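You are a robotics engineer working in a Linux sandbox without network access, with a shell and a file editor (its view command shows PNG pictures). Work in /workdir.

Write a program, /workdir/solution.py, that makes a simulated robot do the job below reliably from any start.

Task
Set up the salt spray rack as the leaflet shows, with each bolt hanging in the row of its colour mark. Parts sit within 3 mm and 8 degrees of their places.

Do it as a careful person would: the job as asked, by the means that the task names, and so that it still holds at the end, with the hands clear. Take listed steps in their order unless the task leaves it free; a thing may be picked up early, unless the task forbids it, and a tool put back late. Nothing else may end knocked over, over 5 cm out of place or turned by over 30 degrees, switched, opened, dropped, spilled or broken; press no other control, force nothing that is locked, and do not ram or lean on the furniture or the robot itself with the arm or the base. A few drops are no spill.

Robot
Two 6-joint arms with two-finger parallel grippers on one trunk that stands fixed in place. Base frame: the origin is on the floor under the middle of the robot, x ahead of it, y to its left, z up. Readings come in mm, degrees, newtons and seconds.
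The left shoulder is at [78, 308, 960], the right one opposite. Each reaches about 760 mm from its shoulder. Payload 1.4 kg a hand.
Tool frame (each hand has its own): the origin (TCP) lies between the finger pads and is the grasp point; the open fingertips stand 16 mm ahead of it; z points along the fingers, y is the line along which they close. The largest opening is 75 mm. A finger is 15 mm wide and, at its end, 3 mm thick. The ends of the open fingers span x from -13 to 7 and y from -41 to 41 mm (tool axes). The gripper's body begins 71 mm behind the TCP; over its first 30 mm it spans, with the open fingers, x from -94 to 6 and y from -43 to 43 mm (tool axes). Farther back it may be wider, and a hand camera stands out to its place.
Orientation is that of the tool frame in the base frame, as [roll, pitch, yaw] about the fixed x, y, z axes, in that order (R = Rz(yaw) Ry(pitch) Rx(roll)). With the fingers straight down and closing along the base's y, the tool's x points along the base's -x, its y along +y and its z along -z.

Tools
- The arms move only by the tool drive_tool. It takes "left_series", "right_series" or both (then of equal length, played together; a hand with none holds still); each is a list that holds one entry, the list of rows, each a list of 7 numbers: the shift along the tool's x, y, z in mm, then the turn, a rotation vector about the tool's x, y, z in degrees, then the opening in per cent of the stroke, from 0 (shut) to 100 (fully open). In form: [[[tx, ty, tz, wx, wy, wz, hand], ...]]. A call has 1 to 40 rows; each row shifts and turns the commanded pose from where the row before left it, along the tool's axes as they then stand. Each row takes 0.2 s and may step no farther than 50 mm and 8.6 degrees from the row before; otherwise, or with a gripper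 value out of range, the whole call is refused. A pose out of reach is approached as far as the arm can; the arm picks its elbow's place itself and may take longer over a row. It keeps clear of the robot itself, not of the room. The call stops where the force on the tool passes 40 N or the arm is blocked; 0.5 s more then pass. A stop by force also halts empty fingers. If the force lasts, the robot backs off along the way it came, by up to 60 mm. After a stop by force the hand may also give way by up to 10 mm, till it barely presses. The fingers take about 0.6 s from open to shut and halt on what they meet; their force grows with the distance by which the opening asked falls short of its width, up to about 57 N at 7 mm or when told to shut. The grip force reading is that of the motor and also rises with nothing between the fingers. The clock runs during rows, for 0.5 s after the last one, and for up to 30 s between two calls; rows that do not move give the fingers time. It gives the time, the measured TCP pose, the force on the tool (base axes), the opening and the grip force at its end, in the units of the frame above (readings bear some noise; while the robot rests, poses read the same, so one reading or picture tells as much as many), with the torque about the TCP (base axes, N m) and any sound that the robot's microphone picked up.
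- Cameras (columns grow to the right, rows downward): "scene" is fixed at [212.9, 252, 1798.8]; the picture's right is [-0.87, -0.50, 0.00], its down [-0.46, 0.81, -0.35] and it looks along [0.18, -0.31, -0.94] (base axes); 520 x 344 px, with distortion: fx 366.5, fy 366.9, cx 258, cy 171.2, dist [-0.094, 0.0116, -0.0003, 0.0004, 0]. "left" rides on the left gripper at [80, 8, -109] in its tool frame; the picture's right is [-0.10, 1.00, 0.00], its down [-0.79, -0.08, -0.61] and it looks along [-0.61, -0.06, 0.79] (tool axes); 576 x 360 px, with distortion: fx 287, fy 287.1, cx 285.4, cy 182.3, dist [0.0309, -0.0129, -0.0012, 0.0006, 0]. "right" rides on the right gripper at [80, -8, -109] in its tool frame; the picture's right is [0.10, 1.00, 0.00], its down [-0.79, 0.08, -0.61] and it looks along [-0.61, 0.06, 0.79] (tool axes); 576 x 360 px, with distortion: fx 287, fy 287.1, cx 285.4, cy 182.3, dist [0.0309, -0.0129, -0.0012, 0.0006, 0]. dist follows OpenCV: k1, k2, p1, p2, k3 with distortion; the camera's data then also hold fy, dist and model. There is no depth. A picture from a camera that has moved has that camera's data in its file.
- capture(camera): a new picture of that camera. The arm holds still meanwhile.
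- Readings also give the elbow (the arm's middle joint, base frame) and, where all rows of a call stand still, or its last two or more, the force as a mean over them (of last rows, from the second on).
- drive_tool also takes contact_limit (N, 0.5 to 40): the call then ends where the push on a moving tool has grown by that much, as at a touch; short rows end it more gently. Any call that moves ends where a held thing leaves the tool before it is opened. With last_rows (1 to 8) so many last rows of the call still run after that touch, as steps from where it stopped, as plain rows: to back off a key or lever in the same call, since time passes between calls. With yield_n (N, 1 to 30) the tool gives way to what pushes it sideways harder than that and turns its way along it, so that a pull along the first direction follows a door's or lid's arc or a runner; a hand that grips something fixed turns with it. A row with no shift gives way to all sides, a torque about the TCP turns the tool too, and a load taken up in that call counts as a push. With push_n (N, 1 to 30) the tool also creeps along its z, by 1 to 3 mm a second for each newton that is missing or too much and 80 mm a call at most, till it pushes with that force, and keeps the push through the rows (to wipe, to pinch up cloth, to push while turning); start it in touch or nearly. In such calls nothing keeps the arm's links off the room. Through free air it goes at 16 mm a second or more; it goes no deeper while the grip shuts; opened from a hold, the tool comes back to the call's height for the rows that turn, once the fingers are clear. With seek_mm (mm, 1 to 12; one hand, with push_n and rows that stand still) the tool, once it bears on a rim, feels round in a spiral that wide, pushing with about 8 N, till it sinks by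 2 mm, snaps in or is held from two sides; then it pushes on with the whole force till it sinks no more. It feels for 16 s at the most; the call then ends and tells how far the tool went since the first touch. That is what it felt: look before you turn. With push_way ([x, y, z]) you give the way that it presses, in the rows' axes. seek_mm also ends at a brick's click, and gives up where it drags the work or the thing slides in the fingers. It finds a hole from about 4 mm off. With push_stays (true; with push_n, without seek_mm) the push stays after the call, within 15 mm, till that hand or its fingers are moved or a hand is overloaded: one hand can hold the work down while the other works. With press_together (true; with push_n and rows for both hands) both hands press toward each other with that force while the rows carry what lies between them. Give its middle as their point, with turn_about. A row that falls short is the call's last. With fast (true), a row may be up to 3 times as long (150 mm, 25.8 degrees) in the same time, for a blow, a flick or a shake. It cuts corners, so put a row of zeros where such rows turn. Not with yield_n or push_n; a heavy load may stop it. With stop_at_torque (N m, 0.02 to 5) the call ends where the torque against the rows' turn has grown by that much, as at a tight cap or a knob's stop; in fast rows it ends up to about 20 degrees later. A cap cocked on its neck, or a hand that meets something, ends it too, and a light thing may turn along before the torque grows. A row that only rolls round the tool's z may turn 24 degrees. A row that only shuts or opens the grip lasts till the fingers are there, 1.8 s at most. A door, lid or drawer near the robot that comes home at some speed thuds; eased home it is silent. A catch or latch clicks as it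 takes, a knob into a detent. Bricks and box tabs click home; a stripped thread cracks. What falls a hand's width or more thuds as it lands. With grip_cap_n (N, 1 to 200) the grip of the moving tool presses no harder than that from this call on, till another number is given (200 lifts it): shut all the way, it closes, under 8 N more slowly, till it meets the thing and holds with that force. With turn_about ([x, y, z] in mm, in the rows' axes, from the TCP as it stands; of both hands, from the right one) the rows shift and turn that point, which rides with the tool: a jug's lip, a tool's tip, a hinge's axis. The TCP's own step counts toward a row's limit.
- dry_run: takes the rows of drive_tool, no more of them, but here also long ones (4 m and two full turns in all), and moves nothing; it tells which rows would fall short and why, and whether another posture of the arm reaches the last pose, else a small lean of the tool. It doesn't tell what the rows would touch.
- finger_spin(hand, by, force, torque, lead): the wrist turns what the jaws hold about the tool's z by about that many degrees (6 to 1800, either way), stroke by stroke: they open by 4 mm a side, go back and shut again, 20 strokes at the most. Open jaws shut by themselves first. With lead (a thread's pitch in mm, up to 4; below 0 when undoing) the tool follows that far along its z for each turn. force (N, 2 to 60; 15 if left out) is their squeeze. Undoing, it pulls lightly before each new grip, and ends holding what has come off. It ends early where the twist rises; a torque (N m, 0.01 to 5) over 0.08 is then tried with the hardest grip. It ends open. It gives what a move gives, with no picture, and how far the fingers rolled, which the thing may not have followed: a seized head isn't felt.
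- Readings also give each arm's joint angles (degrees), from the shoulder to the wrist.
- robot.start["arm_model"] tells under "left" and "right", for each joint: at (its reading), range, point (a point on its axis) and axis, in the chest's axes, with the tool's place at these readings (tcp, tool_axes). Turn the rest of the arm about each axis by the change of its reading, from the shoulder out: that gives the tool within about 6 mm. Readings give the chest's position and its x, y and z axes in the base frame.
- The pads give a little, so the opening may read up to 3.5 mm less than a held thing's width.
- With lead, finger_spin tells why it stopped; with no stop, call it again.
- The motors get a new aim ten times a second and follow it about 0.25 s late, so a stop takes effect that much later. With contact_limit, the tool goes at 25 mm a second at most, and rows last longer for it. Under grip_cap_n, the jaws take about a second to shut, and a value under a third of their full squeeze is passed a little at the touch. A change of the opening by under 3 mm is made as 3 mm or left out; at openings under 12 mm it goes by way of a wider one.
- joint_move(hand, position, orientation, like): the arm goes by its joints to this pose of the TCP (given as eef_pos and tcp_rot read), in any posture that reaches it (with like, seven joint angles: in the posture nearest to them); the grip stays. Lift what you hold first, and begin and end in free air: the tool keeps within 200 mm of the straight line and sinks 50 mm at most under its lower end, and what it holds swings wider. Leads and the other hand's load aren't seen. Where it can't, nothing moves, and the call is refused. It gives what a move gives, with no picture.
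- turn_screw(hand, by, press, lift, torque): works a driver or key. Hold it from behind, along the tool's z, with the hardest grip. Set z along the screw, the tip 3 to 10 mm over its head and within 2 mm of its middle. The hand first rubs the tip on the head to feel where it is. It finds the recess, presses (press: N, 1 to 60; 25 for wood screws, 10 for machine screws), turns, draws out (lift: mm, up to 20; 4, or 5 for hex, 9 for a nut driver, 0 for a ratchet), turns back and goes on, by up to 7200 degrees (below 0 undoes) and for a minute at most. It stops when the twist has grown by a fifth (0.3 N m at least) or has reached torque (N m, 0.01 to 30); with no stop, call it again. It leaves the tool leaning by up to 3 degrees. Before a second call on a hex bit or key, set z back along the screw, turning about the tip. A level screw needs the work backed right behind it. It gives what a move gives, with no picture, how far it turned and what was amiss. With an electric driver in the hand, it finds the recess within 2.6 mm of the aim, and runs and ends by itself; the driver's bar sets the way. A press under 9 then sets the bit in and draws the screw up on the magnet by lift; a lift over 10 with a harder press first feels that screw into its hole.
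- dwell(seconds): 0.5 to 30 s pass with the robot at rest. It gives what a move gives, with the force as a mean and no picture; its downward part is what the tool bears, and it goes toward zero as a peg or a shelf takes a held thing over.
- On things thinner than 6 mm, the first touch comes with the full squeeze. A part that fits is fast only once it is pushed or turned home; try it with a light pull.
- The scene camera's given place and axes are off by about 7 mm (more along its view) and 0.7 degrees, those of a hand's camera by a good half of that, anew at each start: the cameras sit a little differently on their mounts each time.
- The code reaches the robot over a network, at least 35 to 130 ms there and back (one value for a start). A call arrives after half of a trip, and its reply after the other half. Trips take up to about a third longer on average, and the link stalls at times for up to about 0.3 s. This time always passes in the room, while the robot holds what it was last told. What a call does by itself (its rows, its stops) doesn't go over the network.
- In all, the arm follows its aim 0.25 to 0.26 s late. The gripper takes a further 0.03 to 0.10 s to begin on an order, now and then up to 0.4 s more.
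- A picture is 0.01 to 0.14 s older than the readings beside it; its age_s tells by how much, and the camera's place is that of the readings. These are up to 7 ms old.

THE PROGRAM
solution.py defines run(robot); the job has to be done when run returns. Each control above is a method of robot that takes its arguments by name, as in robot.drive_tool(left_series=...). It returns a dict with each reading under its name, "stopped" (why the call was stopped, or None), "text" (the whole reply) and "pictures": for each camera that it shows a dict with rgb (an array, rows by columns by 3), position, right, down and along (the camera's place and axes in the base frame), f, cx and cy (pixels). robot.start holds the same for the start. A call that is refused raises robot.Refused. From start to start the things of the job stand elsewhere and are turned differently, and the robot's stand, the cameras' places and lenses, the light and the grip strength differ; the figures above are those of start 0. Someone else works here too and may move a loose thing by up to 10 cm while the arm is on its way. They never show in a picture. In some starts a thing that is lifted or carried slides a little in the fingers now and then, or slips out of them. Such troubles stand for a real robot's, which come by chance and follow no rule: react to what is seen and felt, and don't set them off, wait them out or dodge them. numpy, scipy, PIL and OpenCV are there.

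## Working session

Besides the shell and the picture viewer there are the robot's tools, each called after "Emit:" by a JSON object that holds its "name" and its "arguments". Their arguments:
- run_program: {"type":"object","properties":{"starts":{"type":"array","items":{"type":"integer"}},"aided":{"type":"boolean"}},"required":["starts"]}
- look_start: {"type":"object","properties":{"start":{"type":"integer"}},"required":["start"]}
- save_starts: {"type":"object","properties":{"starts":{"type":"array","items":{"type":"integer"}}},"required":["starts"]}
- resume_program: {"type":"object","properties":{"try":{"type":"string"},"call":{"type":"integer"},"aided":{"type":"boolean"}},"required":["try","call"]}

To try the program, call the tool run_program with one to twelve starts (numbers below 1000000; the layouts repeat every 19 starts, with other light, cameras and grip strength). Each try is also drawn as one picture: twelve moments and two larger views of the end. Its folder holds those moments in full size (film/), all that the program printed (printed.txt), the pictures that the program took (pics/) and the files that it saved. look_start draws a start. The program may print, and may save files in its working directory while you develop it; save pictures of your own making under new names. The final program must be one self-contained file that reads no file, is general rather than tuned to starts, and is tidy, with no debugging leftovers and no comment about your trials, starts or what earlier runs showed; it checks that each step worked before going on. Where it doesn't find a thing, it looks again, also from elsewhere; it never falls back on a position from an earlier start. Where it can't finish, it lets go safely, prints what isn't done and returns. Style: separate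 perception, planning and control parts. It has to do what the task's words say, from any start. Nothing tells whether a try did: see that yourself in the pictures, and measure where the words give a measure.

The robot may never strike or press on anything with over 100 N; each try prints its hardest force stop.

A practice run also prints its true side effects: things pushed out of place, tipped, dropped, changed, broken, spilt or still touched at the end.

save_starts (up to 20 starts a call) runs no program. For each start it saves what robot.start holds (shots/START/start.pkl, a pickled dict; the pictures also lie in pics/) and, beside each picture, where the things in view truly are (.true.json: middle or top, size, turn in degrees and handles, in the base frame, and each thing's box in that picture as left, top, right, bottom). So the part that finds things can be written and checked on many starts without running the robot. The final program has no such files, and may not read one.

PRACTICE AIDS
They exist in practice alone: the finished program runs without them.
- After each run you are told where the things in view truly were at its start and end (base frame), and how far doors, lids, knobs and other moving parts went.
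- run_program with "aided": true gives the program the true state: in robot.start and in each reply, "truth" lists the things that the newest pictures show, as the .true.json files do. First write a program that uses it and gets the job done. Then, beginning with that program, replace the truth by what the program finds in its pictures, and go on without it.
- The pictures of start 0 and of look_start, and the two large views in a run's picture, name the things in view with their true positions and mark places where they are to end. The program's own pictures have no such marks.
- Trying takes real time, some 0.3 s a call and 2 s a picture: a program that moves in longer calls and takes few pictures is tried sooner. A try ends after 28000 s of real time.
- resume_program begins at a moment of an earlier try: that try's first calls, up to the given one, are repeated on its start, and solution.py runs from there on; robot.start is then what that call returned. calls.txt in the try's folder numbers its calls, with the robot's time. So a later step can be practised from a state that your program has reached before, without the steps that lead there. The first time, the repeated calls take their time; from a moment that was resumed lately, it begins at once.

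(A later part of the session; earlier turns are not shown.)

View /workdir/v/m0.png

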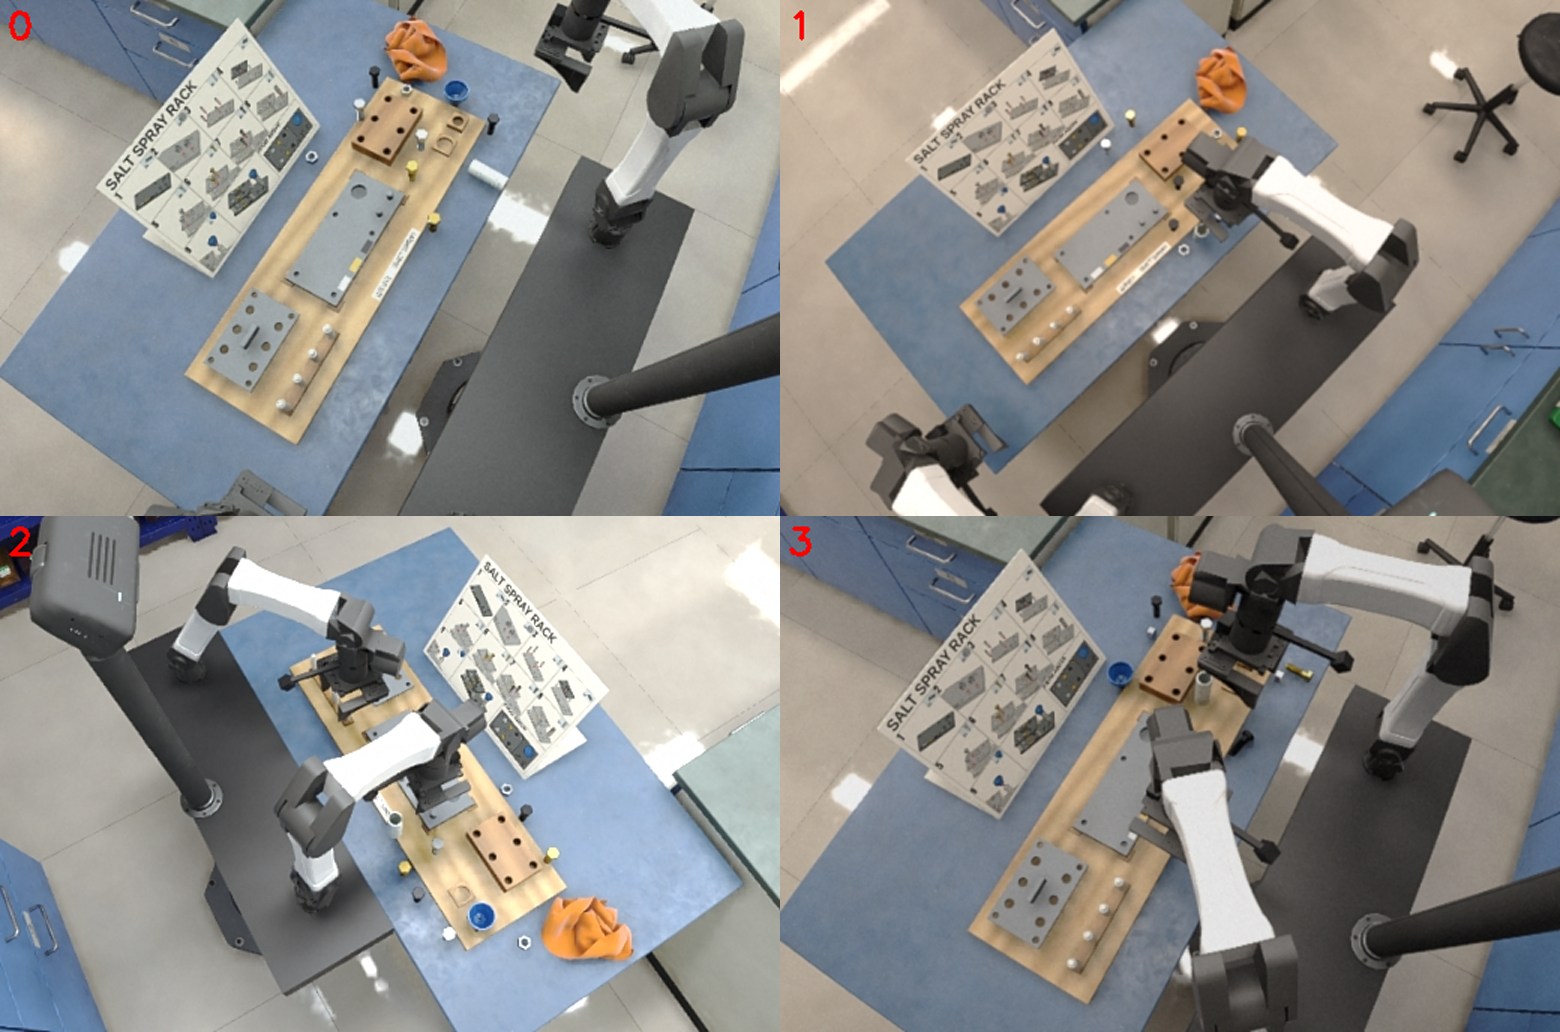

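View /workdir/v/m1.png

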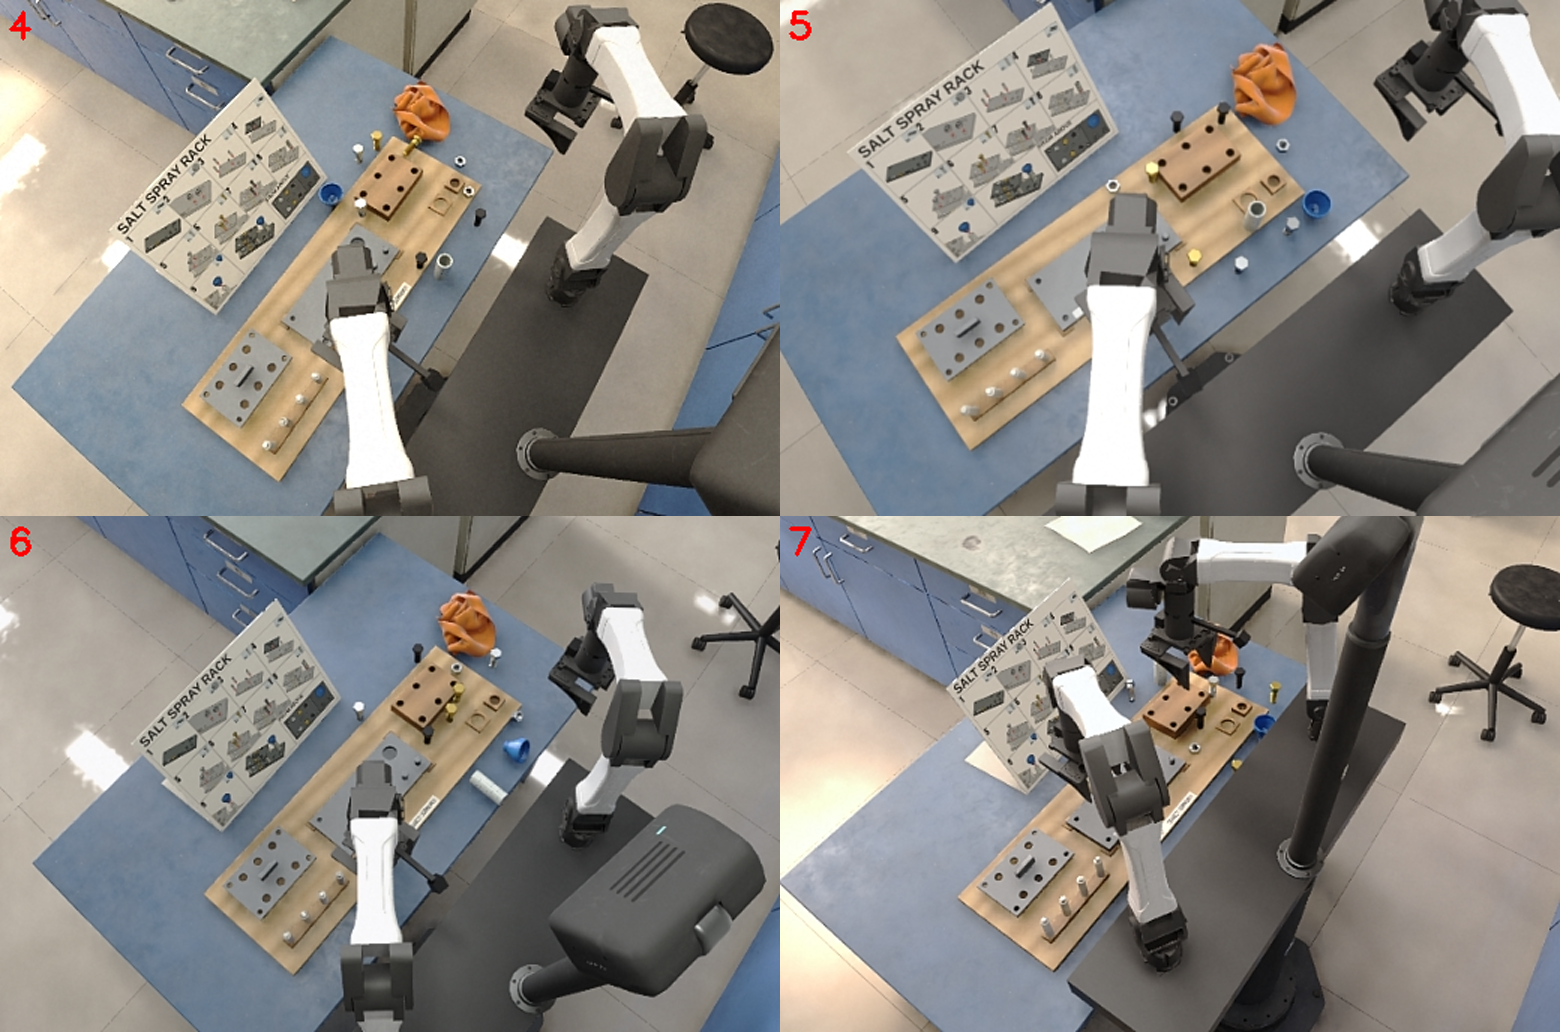

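View /workdir/v/m2.png

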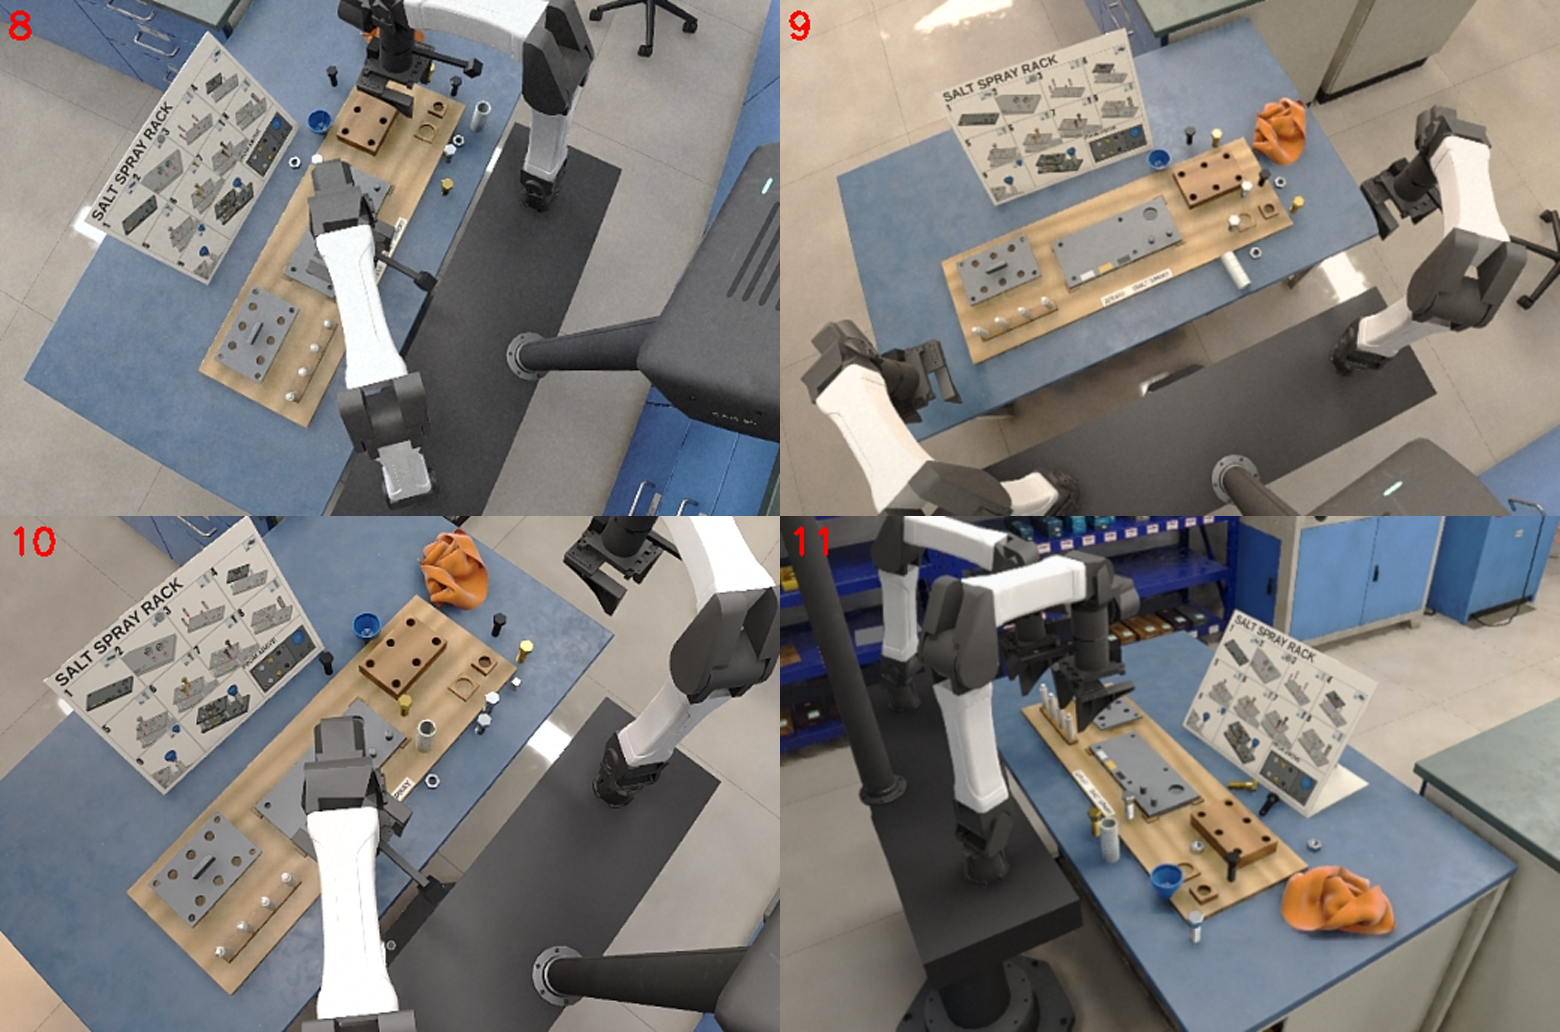

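View /workdir/v/m3.png

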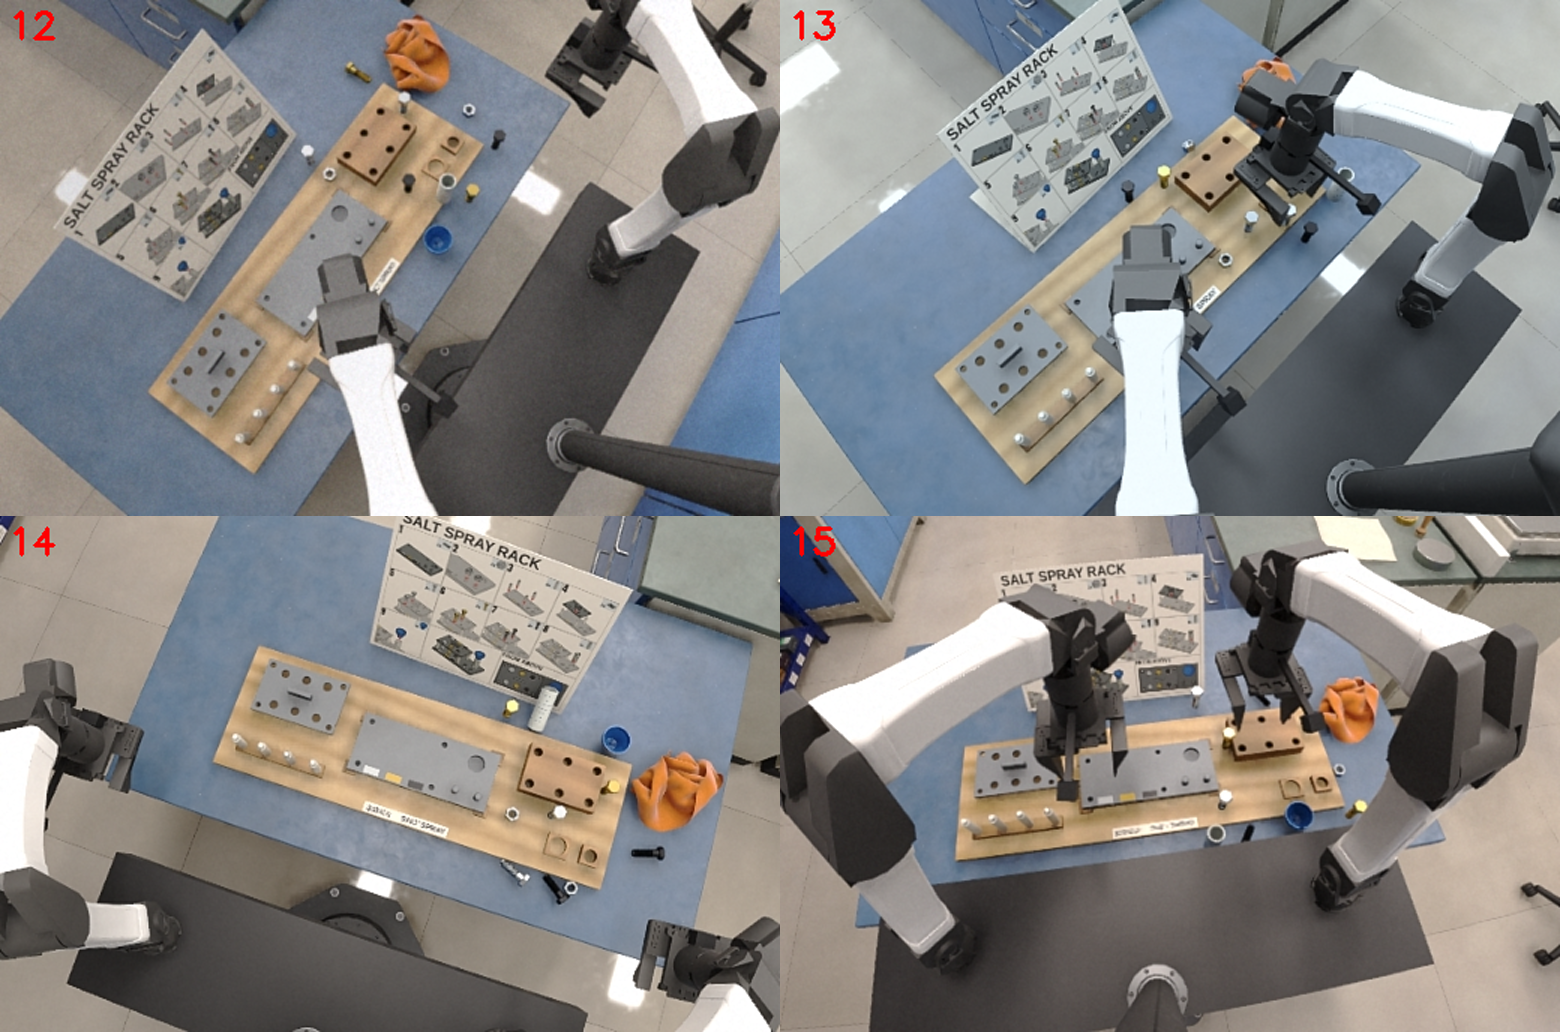

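View /workdir/v/m4.png

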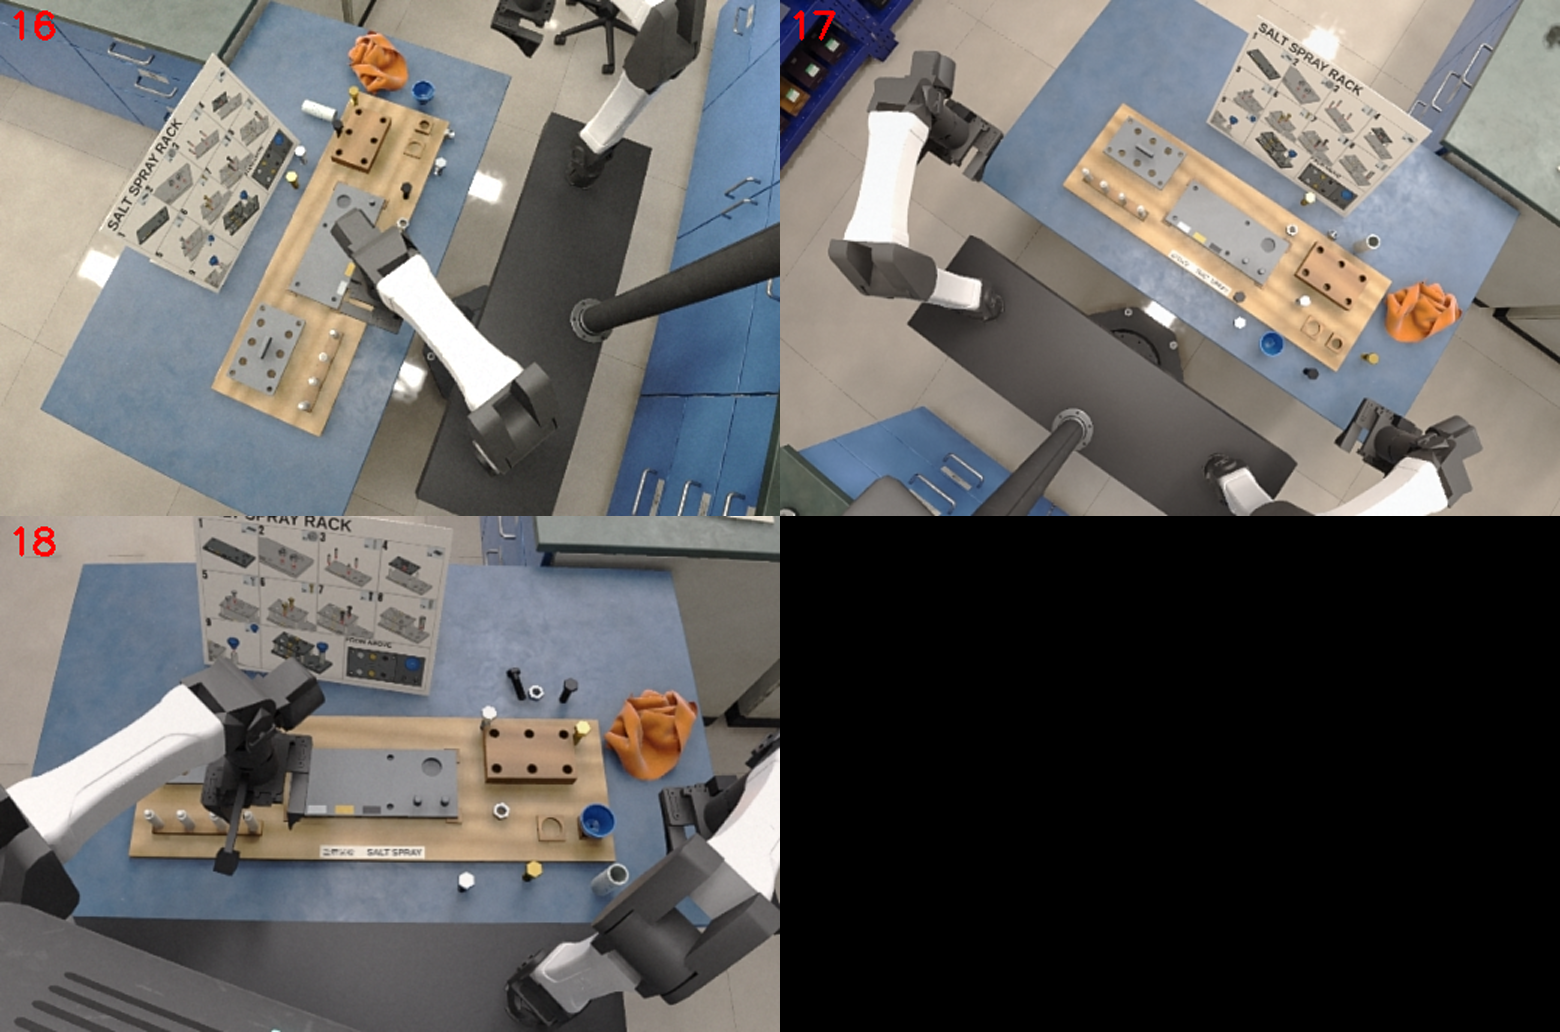

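```bash
cd /workdir; python3 -c "
import json
for s in range(19):
    th={}
    for c in ['scene','left','right']:
        for t in json.load(open(f'shots/{s}/pics/000_{c}.true.json'))['things']:
            th[(t['name'],tuple(t['centre']))]=t
    print('---',s,len(th))
    out=[]
    for (n,c),t in sorted(th.items()):
        n=n.replace(' sample','').replace('fog collector ','').replace('rack ','').replace('plated ','').replace(' bolt','')
        out.append(f\"{n}({int(c[0])},{int(c[1])},{int(c[2])} y{int(t['yaw'])}\"+(f\" T{t['tilt']}\" if t['tilt'] else '')+')')
    print(' '.join(out))
    for t in th.values():
        ex=set(t)-{'name','centre','size','yaw','tilt','foot_top_z','box'}
        if ex: print(ex)
"
```

```text
--- 0 15
black(363,-467,770 y-67) black(655,-453,770 y-39) funnel(471,-503,764 y76) tube(318,-358,756 y-94 T90) nut(578,-465,759 y-10) nut(679,-213,747 y103) deck(560,190,775 y-90) post(430,109,792 y-90) post(430,161,792 y-90) post(430,213,792 y-90) post(430,265,792 y-90) yellow(365,-192,770 y-142) yellow(458,-270,782 y-101) zinc(477,-347,782 y123) zinc(633,-351,782 y69)
--- 1 16
black(412,-206,782 y42) black(481,-289,782 y-117) funnel(390,-477,776 y125) tube(353,-240,782 y8) nut(356,-188,747 y-143) nut(515,-461,759 y-25) deck(560,190,775 y-90) post(430,109,792 y-90) post(430,161,792 y-90) post(430,213,792 y-90) post(430,265,792 y-90) salt spray work board(510,-85,761 y-90) yellow(467,-496,770 y75) yellow(694,-325,770 y-178) zinc(353,-305,770 y-13) zinc(679,-228,770 y15)
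--- 2 16
black(250,-389,770 y-64) black(550,-354,770 y-18) funnel(335,-495,778 y-90) tube(284,-237,794 y170) nut(392,-583,747 y-32) nut(558,-280,747 y-137) deck(460,140,775 y-90) post(330,59,792 y-90) post(330,111,792 y-90) post(330,163,792 y-90) post(330,215,792 y-90) salt spray work board(410,-135,761 y-90) yellow(254,-327,770 y61) yellow(536,-464,782 y66) zinc(259,-491,770 y132) zinc(338,-322,782 y-155)
--- 3 16
black(314,-261,750 y163 T85) black(625,-467,770 y-25) funnel(604,-273,764 y133) tube(431,-316,794 y38) nut(310,-444,752 y-88 T90) nut(608,-412,752 y-83 T90) deck(510,190,775 y-90) post(380,109,792 y-90) post(380,161,792 y-90) post(380,213,792 y-90) post(380,265,792 y-90) salt spray base(460,-85,770 y-90) yellow(277,-479,750 y86 T85) yellow(445,-392,782 y-168) zinc(371,-194,782 y92) zinc(495,-453,782 y8)
--- 4 16
black(290,-391,770 y153) black(343,-220,782 y45) funnel(607,-248,764 y-127) tube(295,-236,782 y91) nut(346,-444,759 y-164) nut(409,-514,747 y-89) deck(510,190,775 y-90) post(380,109,792 y-90) post(380,161,792 y-90) post(380,213,792 y-90) post(380,265,792 y-90) salt spray base(460,-85,770 y-90) yellow(531,-478,760 y-3 T90) yellow(605,-435,770 y-12) zinc(526,-255,782 y95) zinc(621,-378,770 y27)
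--- 5 16
black(554,-301,782 y-88) black(600,-221,770 y-155) funnel(294,-322,764 y158) tube(347,-205,794 y-4) nut(436,-368,747 y-96) nut(573,-39,759 y-156) deck(510,340,775 y-90) post(380,259,792 y-90) post(380,311,792 y-90) post(380,363,792 y-90) post(380,415,792 y-90) salt spray base(460,65,770 y-90) yellow(354,-66,782 y-46) yellow(538,-110,782 y-68) zinc(291,-253,770 y93) zinc(292,-127,770 y170)
--- 6 16
black(443,-313,782 y141) black(601,-476,770 y-112) funnel(277,-424,760 y76 T66) tube(268,-310,756 y-93 T90) nut(321,-499,754 y-147 T39) nut(507,-509,759 y80) deck(510,140,775 y-90) post(380,59,792 y-90) post(380,111,792 y-90) post(380,163,792 y-90) post(380,215,792 y-90) salt spray base(460,-135,770 y-90) yellow(438,-391,782 y6) yellow(456,-444,782 y65) zinc(449,-583,770 y-156) zinc(607,-267,770 y147)
--- 7 16
black(337,-240,782 y-87) black(338,-417,770 y128) funnel(203,-312,764 y-15) tube(513,-321,782 y42) nut(308,-172,759 y-109) nut(489,-124,759 y59) deck(410,290,775 y-90) post(280,209,792 y-90) post(280,261,792 y-90) post(280,313,792 y-90) post(280,365,792 y-90) salt spray base(360,15,770 y-90) yellow(189,-163,770 y135) yellow(240,-423,770 y-123) zinc(369,-343,782 y-16) zinc(548,-241,750 y40 T85)
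--- 8 16
black(321,-505,770 y-146) black(589,-406,770 y48) funnel(558,-286,764 y-109) tube(237,-453,782 y11) nut(260,-394,747 y89) nut(574,-184,747 y-119) deck(460,190,775 y-90) post(330,109,792 y-90) post(330,161,792 y-90) post(330,213,792 y-90) post(330,265,792 y-90) salt spray base(410,-85,770 y-90) yellow(237,-268,770 y81) yellow(391,-511,770 y79) zinc(264,-343,770 y-115) zinc(511,-193,782 y25)
--- 9 16Traceback (most recent call last):
  File "<string>", line 12, in <module>
    out.append(f"{n}({int(c[0])},{int(c[1])},{int(c[2])} y{int(t['yaw'])}"+(f" T{t['tilt']}" if t['tilt'] else '')+')')
                                                               ~^^^^^^^
KeyError: 'yaw'
```

Emit:
{"name": "look_start", "arguments": {"start": 14}}

```text
time_s: 0.0
left_eef_pos: [271.7, 446.6, 968.2]
left_tcp_rot: [179.2, -0.7, -179.7]
left_wrist_force: [0.2, 0.4, 0.9]
left_torque: [0.02, -0.02, 0.0]
left_opening: 74.9
left_finger_force: 0.0
left_joint angles: [-29.3, 5.2, 0.0, 102.0, 73.0, 91.0, -29.0]
left_elbow: [98.0, 320.9, 1223.1]
right_eef_pos: [250.2, -479.1, 969.9]
right_tcp_rot: [-179.0, -0.3, 179.6]
right_wrist_force: [0.0, -0.9, 0.1]
right_torque: [0.0, 0.01, 0.03]
right_opening: 74.9
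right_finger_force: 0.0
right_joint angles: [-36.9, 4.8, 0.0, 102.0, 72.9, 91.0, -36.5]
right_elbow: [94.1, -325.2, 1223.1]
chest position: [-0.1, 0.2, 960.0]
chest axes: [[1.0, 0.0, 0.0], [0.0, 1.0, 0.0], [0.0, 0.0, 1.0]]
pictures: runs/002_start14/pics/000_scene.png, runs/002_start14/pics/000_right.png, runs/002_start14/pics/000_left.png
```

```bash
cd /workdir; python3 -c "
import json
for s in range(9,19):
    th={}
    for c in ['scene','left','right']:
        for t in json.load(open(f'shots/{s}/pics/000_{c}.true.json'))['things']:
            th[(t['name'],tuple(t.get('centre',t.get('top',[0,0,0]))))]=t
    print('---',s,len(th))
    out=[]
    for (n,c),t in sorted(th.items()):
        if 'post' in n: continue
        if 'yaw' not in t: print(t); continue
        n=n.replace(' sample','').replace('fog collector ','').replace('rack ','').replace('plated ','').replace(' bolt','')
        out.append(f\"{n}({int(c[0])},{int(c[1])},{int(c[2])} y{int(t['yaw'])}\"+(f\" T{t['tilt']}\" if t['tilt'] else '')+')')
    print(' '.join(out))
seen=set()
for s in range(19):
  for c in ['scene','left','right']:
    for t in json.load(open(f'shots/{s}/pics/000_{c}.true.json'))['things']:
      if t['name'] not in seen: seen.add(t['name']); print(s,t)
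"
```

```text
--- 9 16
{'name': 'orange cloth', 'centre': [629.0, -482.0, 761.0], 'corners': [[606.0, -390.0, 752.0], [529.0, -477.0, 744.0], [663.0, -573.0, 756.0], [696.0, -455.0, 757.0]], 'top_z': 799.0, 'own_corners': [[696.0, -455.0, 757.0], [676.0, -567.0, 762.0], [683.0, -511.0, 792.0], [592.0, -396.0, 741.0]], 'lies_open': 0.22, 'box': [237, 238, 311, 299]}
black(504,-361,782 y92) black(686,-255,770 y82) funnel(653,-157,764 y78) tube(334,-206,756 y119 T90) nut(354,-269,747 y164) nut(490,-409,747 y21) deck(560,290,775 y-90) yellow(413,-404,770 y-68) yellow(652,-311,770 y-88) zinc(429,-243,782 y-146) zinc(493,-308,782 y91)
--- 10 16
black(413,-472,770 y154) black(610,-189,770 y77) funnel(604,-297,764 y-172) tube(368,-188,794 y-19) nut(312,-144,747 y66) nut(313,-402,752 y92 T90) deck(510,240,775 y-90) salt spray base(460,-35,770 y-90) yellow(338,-457,770 y84) yellow(437,-213,782 y57) zinc(307,-282,770 y22) zinc(322,-327,770 y102)
--- 11 16
black(447,-440,782 y-10) black(634,-306,750 y-60 T85) funnel(331,-410,776 y171) tube(294,-265,782 y-160) nut(435,-345,759 y171) nut(637,-446,747 y28) deck(510,190,775 y-90) salt spray base(460,-85,770 y-90) yellow(297,-195,770 y-123) yellow(627,-226,750 y56 T85) zinc(324,-511,770 y-49) zinc(370,-196,782 y144)
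--- 12 16
black(360,-447,770 y-165) black(456,-257,782 y-177) funnel(345,-195,764 y-67) tube(388,-287,794 y-118) nut(450,-485,747 y82) nut(606,-191,759 y-9) deck(560,240,775 y-90) salt spray base(510,-35,770 y-90) yellow(342,-315,770 y0) yellow(697,-424,750 y94 T85) zinc(564,-401,782 y95) zinc(661,-197,770 y12)
--- 13 16
black(292,-321,770 y177) black(601,-136,770 y-142) funnel(385,-395,778 y-90) tube(313,-443,782 y-28) nut(369,-170,759 y29) nut(600,-308,754 y-138 T34) deck(510,240,775 y-90) salt spray work board(460,-35,761 y-90) yellow(385,-456,770 y-116) yellow(570,-204,782 y159) zinc(343,-314,782 y106) zinc(384,-252,782 y-39)
--- 14 16
{'name': 'orange cloth', 'centre': [629.0, -532.0, 761.0], 'corners': [[606.0, -440.0, 752.0], [529.0, -527.0, 744.0], [663.0, -623.0, 756.0], [696.0, -505.0, 757.0]], 'top_z': 799.0, 'own_corners': [[696.0, -505.0, 757.0], [676.0, -617.0, 762.0], [683.0, -561.0, 792.0], [592.0, -446.0, 741.0]], 'lies_open': 0.22, 'box': [194, 213, 285, 284]}
black(356,-349,751 y-38 T84) black(478,-508,750 y14 T85) funnel(667,-381,764 y-91) tube(683,-226,779 y75 T51) nut(366,-379,747 y-42) nut(466,-228,759 y-84) deck(560,240,775 y-90) yellow(568,-390,782 y-95) yellow(662,-164,770 y-85) zinc(362,-264,751 y-24 T83) zinc(489,-304,782 y143)
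--- 15 16
black(194,-211,750 y-122 T85) black(529,-326,750 y32 T85) funnel(216,-316,764 y176) tube(194,-140,782 y-9) nut(313,-450,747 y-19) nut(424,-411,759 y91) deck(410,240,775 y-90) salt spray base(360,-35,770 y-90) yellow(211,-439,770 y-86) yellow(404,-212,782 y89) zinc(267,-175,782 y-90) zinc(528,-169,770 y-129)
--- 16 16
black(409,-152,782 y2) black(619,-244,782 y100) funnel(469,-424,764 y166) tube(697,-292,756 y-91 T90) nut(371,-352,754 y17 T41) nut(390,-85,759 y-147) deck(560,290,775 y-90) salt spray base(510,15,770 y-90) yellow(621,-344,782 y-155) yellow(668,-85,770 y-122) zinc(359,-245,770 y-166) zinc(677,-152,770 y108)
--- 17 16
{'name': 'orange cloth', 'centre': [629.0, -532.0, 761.0], 'corners': [[606.0, -440.0, 752.0], [529.0, -527.0, 744.0], [663.0, -623.0, 756.0], [696.0, -505.0, 757.0]], 'top_z': 799.0, 'own_corners': [[696.0, -505.0, 757.0], [676.0, -617.0, 762.0], [683.0, -561.0, 792.0], [592.0, -446.0, 741.0]], 'lies_open': 0.22, 'box': [199, 228, 266, 283]}
black(342,-376,770 y31) black(392,-140,782 y-81) funnel(348,-263,764 y71) tube(669,-324,782 y-133) nut(603,-161,759 y-115) nut(651,-251,753 y-1 T36) deck(560,240,775 y-90) yellow(449,-474,770 y113) yellow(682,-151,770 y-2) zinc(345,-174,770 y-171) zinc(468,-268,782 y-164)
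--- 18 16
black(584,-428,770 y83) black(610,-345,750 y102 T85) funnel(335,-445,778 y-90) tube(241,-458,782 y31) nut(362,-297,759 y77) nut(594,-377,747 y162) deck(460,190,775 y-90) salt spray base(410,-85,770 y-90) yellow(255,-336,770 y31) yellow(494,-435,782 y107) zinc(237,-230,770 y30) zinc(519,-278,782 y159)
0 {'name': 'plated sample nut', 'centre': [679.0, -213.0, 747.0], 'size': [24.0, 28.0, 14.0], 'yaw': 103.0, 'tilt': 0, 'foot_top_z': [740.0, 754.0], 'box': [204, 101, 212, 110]}
0 {'name': 'rack post', 'centre': [430.0, 265.0, 792.0], 'size': [16.0, 16.0, 76.0], 'yaw': -90.0, 'tilt': 0, 'foot_top_z': [754.0, 830.0], 'box': [184, 266, 195, 274]}
0 {'name': 'rack deck', 'centre': [560.0, 190.0, 775.0], 'size': [174.0, 112.0, 30.0], 'yaw': -90.0, 'tilt': 0, 'foot_top_z': [760.0, 790.0], 'box': [135, 191, 200, 262]}
0 {'name': 'zinc sample bolt', 'centre': [633.0, -351.0, 782.0], 'size': [24.0, 28.0, 60.0], 'yaw': 69.0, 'tilt': 0, 'foot_top_z': [752.0, 812.0], 'box': [235, 66, 244, 81]}
0 {'name': 'yellow sample bolt', 'centre': [365.0, -192.0, 770.0], 'size': [24.0, 28.0, 60.0], 'yaw': -142.0, 'tilt': 0, 'foot_top_z': [740.0, 800.0], 'box': [285, 141, 294, 155]}
0 {'name': 'black sample bolt', 'centre': [655.0, -453.0, 770.0], 'size': [24.0, 28.0, 60.0], 'yaw': -39.0, 'tilt': 0, 'foot_top_z': [740.0, 800.0], 'box': [246, 44, 254, 60]}
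0 {'name': 'fog collector tube', 'centre': [318.0, -358.0, 756.0], 'size': [31.0, 31.0, 85.0], 'yaw': -94.0, 'tilt': 90, 'foot_top_z': [736.0, 776.0], 'box': [311, 106, 339, 127]}
0 {'name': 'fog collector funnel', 'centre': [471.0, -503.0, 764.0], 'size': [56.0, 56.0, 48.0], 'yaw': 76.0, 'tilt': 0, 'foot_top_z': [740.0, 788.0], 'box': [295, 53, 313, 71]}
1 {'name': 'salt spray rack work board', 'centre': [510.0, -85.0, 761.0], 'size': [800.0, 260.0, 42.0], 'yaw': -90.0, 'tilt': 0, 'foot_top_z': [740.0, 782.0], 'box': [121, 66, 305, 257]}
3 {'name': 'salt spray rack base', 'centre': [460.0, -85.0, 770.0], 'size': [280.0, 120.0, 36.0], 'yaw': -90.0, 'tilt': 0, 'foot_top_z': [752.0, 788.0], 'box': [195, 131, 248, 228]}
9 {'name': 'orange cloth', 'centre': [629.0, -482.0, 761.0], 'corners': [[606.0, -390.0, 752.0], [529.0, -477.0, 744.0], [663.0, -573.0, 756.0], [696.0, -455.0, 757.0]], 'top_z': 799.0, 'own_corners': [[696.0, -455.0, 757.0], [676.0, -567.0, 762.0], [683.0, -511.0, 792.0], [592.0, -396.0, 741.0]], 'lies_open': 0.22, 'box': [314, 65, 351, 110]}
```

View /workdir/runs/002_start14/pics/000_scene.png

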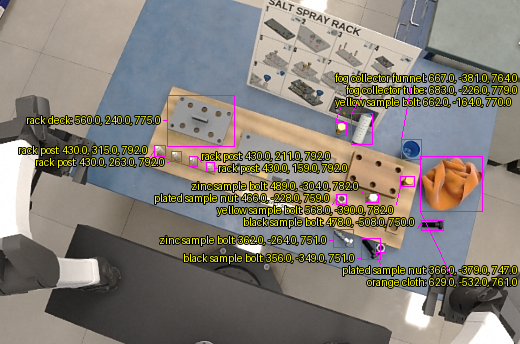

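```bash
cd /workdir; pip list 2>/dev/null | head -40; which gcc g++ cc clang; python3 --version; ls runs runs/*; python3 - <<'E'
import pickle,numpy as np
from scipy.spatial.transform import Rotation as Ro
np.set_printoptions(precision=2,suppress=True,linewidth=150)
def fk(m,q):
    R=np.eye(3);t=np.zeros(3);pts=[];axs=[]
    for i in range(7):
        a=np.array(m['axis'][i]);p=np.array(m['point'][i])
        pts.append(R@p+t);axs.append(R@a)
        if not a.any():continue
        Ri=Ro.from_rotvec(a/np.linalg.norm(a)*np.radians(q[i]-m['at'][i])).as_matrix()
        t=t+R@(p-Ri@p);R=R@Ri
    return R@np.array(m['tcp'])+t,R@np.array(m['tool_axes']).T,np.array(pts),np.array(axs)
for s in (0,7):
  d=pickle.load(open(f'shots/{s}/start.pkl','rb'))
  for h in ('left','right'):
    p,R,pts,axs=fk(d['arm_model'][h],[0,0,0,90,90,90,0])
    print(h,p);print(R);print(np.hstack([pts,axs]))
E
```

```text
Python 3.13.15
runs:
002_start14

runs/002_start14:
pics
left [281.01 300.06  83.62]
[[-1. -0.  0.]
 [-0.  1.  0.]
 [-0.  0. -1.]]
[[ 60.   300.   -40.9    0.     0.    -1.  ]
 [ 79.97 299.96   0.     0.     1.     0.  ]
 [ 79.97 299.96   0.     0.     0.     0.  ]
 [ 80.05 299.94 264.05   0.     1.     0.  ]
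 [325.   300.01 323.99   0.     1.    -0.  ]
 [364.53 300.02 249.96   1.    -0.    -0.  ]
 [325.01 300.01 214.69  -0.    -0.     1.  ]]
right [ 280.98 -299.99   83.67]
[[-1.  0. -0.]
 [ 0.  1. -0.]
 [ 0. -0. -1.]]
[[  60.   -300.    -40.9     0.      0.      1.  ]
 [  80.03 -299.94    0.      0.      1.      0.  ]
 [  80.03 -299.94    0.      0.      0.      0.  ]
 [  80.   -299.99  263.98    0.      1.      0.  ]
 [ 325.03 -299.9   323.99    0.      1.      0.  ]
 [ 364.51 -300.    249.96   -1.     -0.      0.  ]
 [ 325.04 -299.96  214.67   -0.     -0.     -1.  ]]
left [281.04 300.04  83.68]
[[-1.  0. -0.]
 [ 0.  1.  0.]
 [ 0.  0. -1.]]
[[ 60.   300.   -40.9    0.     0.    -1.  ]
 [ 79.98 299.92   0.    -0.     1.     0.  ]
 [ 79.98 299.92   0.     0.     0.     0.  ]
 [ 80.02 299.96 264.05  -0.     1.     0.  ]
 [325.06 300.02 323.98  -0.     1.     0.  ]
 [364.49 300.02 250.03   1.     0.     0.  ]
 [325.05 300.08 214.67   0.    -0.     1.  ]]
right [ 280.96 -300.05   83.72]
[[-1. -0. -0.]
 [-0.  1. -0.]
 [-0. -0. -1.]]
[[  60.   -300.    -40.9     0.      0.      1.  ]
 [  80.04 -299.94    0.     -0.      1.      0.  ]
 [  80.04 -299.94    0.      0.      0.      0.  ]
 [  80.05 -299.95  264.04   -0.      1.     -0.  ]
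 [ 325.   -299.98  323.95   -0.      1.     -0.  ]
 [ 364.53 -300.    249.99   -1.     -0.     -0.  ]
 [ 325.04 -299.99  214.74   -0.     -0.     -1.  ]]which: no gcc in (/usr/local/sbin:/usr/local/bin:/usr/sbin:/usr/bin:/sbin:/bin)
which: no g++ in (/usr/local/sbin:/usr/local/bin:/usr/sbin:/usr/bin:/sbin:/bin)
which: no cc in (/usr/local/sbin:/usr/local/bin:/usr/sbin:/usr/bin:/sbin:/bin)
which: no clang in (/usr/local/sbin:/usr/local/bin:/usr/sbin:/usr/bin:/sbin:/bin)
```

```bash
mkdir -p /workdir/dev; cd /workdir/dev; cat > kin.py <<'E'
import numpy as np, cv2
from scipy.spatial.transform import Rotation as Ro
def rpy(a): return Ro.from_euler('xyz',a,degrees=True).as_matrix()
def rot(v): return Ro.from_rotvec(np.radians(v)).as_matrix()
def rotvec(R): return np.degrees(Ro.from_matrix(R).as_rotvec())
DOWN=np.diag([-1.,1,-1])
def tool_R(yaw,tilt=0.,side=0.):
    return rot([0,0,yaw])@rot([0,-tilt,0])@rot([side,0,0])@DOWN
def ik(hand,p,R):
    sg=1 if hand=='left' else -1
    W=p-44*R[:,0]-166.3*R[:,2]-np.array([60,300*sg,960.])
    a=np.arctan2(W[1],W[0]); r=np.array([np.cos(a),np.sin(a),0]); n=np.array([-np.sin(a),np.cos(a),0])
    z=R[:,2]; b=np.arcsin(z@n); pit=np.arctan2(z@r,-z[2])
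    d=np.sin(pit)*r-np.cos(pit)*np.array([0,0,1.])
    P=W-74*d; u,v=P@r-20,P[2]; L=np.hypot(u,v); l1,l2=264.,np.hypot(245,60)
    c=(L*L+l1*l1-l2*l2)/(2*L*l1)
    if abs(c)>1: return None
    e1=np.arctan2(v,u)+np.arccos(c)
    e2=np.arctan2(v-l1*np.sin(e1),u-l1*np.cos(e1))-np.arctan2(60,245)
    q2=90-np.degrees(e1); q4=90-np.degrees(e2)-q2
    q5=90-np.degrees(pit)+np.degrees(e2)
    x0=-np.cross(n,d); x0=-(np.cos(pit)*r+np.sin(pit)*np.array([0,0,1.]))
    y0=np.cross(z,x0)
    roll=np.degrees(np.arctan2(R[:,0]@y0,R[:,0]@x0))
    return np.array([-sg*np.degrees(a),q2,0,q4,q5,90+sg*np.degrees(b),-sg*roll])
def ray(pic,uv):
    K=np.array([[pic['f'],0,pic['cx']],[0,pic['fy'],pic['cy']],[0,0,1]])
    n=cv2.undistortPoints(np.array(uv,float).reshape(-1,1,2),K,np.array(pic['dist'],float))[:,0]
    return n[:,:1]*np.array(pic['right'])+n[:,1:]*np.array(pic['down'])+np.array(pic['along'])
def onz(pic,uv,z):
    d=ray(pic,uv); p=np.array(pic['position']); return p+d*((z-p[2])/d[:,2:])
E
python3 - <<'E'
from kin import *
import pickle
np.set_printoptions(precision=1,suppress=True,linewidth=150)
for s in (0,7):
  d=pickle.load(open(f'../shots/{s}/start.pkl','rb'))
  for h in ('left','right'):
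    print(ik(h,np.array(d[h+'_eef_pos']),rpy(d[h+'_tcp_rot'])),d[h+'_joint angles'])
d=pickle.load(open(f'../shots/0/start.pkl','rb'))
p=d['pictures']['scene']
print(onz(p,np.array([[428,555],[640,252],[288,470],[1120,160],[0,738]])/3-.33,740))
for z in (900,950,1000): print(onz(p,np.array([[193,376],[478,36]])/3-.33,z))
E
```

```text
[-23.7   6.    0.  100.8  73.4  91.2 -23.4] [-23.7, 6.0, 0.0, 100.8, 73.4, 91.2, -23.4]
[-42.5   3.8   0.   96.   79.5  91.  -42.3] [-42.5, 3.8, 0.0, 96.0, 79.5, 91.0, -42.2]
[29.8 13.5  0.  91.2 74.5 89.3 29.7] [29.8, 13.5, 0.0, 91.2, 74.5, 89.2, 29.7]
[27.2  9.7  0.  84.  85.5 89.3 27. ] [27.2, 9.7, 0.0, 84.0, 85.6, 89.3, 27.0]
[[ 698.3  120.1  740. ]
 [ 703.8 -295.9  740. ]
 [ 887.4  118.9  740. ]
 [ 278.2 -693.6  740. ]
 [ 968.8  500.5  740. ]]
[[ 928.9  109.5  900. ]
 [ 932.9 -361.4  900. ]]
[[ 889.1  117.5  950. ]
 [ 892.9 -327.3  950. ]]
[[ 849.3  125.4 1000. ]
 [ 852.8 -293.1 1000. ]]
```

```bash
cd /workdir/dev; cat > ex1.py <<'E'
import pickle
np.set_printoptions(precision=1,suppress=True,linewidth=170)
CAM_P=np.array([80,-8,-109.]); 
def pose(r,h): return np.array(r[h+'_eef_pos']),rpy(r[h+'_tcp_rot'])
def rows_to(p0,R0,p1,R1,g,step=30,deg=6):
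    w=rotvec(R0.T@R1); n=int(max(1,np.ceil(np.linalg.norm(p1-p0)/step),np.ceil(np.linalg.norm(w)/deg)))
    rows=[];R=R0
    for i in range(n):
        rows.append([*(R.T@(p1-p0)/n),*(w/n),g]); R=R@rot(w/n)
    return [[float(v) for v in r] for r in rows]
def run(robot):
    r=robot.start; h='right'
    print([m for m in dir(robot) if not m.startswith('_')])
    p,R=pose(r,h)
    shots=[]
    def go(p1,R1,g=100):
        nonlocal p,R,r
        r=robot.drive_tool(**{h+'_series':[rows_to(p,R,p1,R1,g)]})
        p,R=np.array(p1,float),R1
        pm,Rm=pose(r,h)
        print('cmd',p,'err',pm-p,rotvec(Rm@R.T),'F',r[h+'_wrist_force'],r['stopped'],r['time_s'],list(r.get('pictures',{})))
    def snap():
        c=robot.capture(camera=h); shots.append(c); return c
    go(np.array([400,-300,1000.]),tool_R(0,10))
    print(r['text'])
    c=snap(); print(c['text'],c.keys())
    go(np.array([600,-200,1050.]),tool_R(10,35)); snap()
    go(np.array([620,-100,1030.]),tool_R(10,35)); snap()
    go(np.array([630,-200,950.]),tool_R(0,35)); snap()
    go(np.array([620,-100,950.]),tool_R(0,35)); snap()
    go(np.array([600,0,950.]),tool_R(10,38)); snap()
    go(np.array([620,20,1020.]),tool_R(10,45)); snap()
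    go(np.array([640,-200,870.]),tool_R(0,35)); snap()
    go(np.array([640,-100,870.]),tool_R(0,35)); snap()
    go(np.array([630,0,870.]),tool_R(10,42)); snap()
    go(np.array([450,-100,900.]),tool_R(0,0)); snap()
    go(np.array([450,-100,900.]),tool_R(0,0),50); snap()
    go(np.array([450,-100,900.]),tool_R(0,0),0); snap()
    pickle.dump(shots,open('shots.pkl','wb'))
E
cat kin.py ex1.py > ../solution.py
```

```text
(no output)
```

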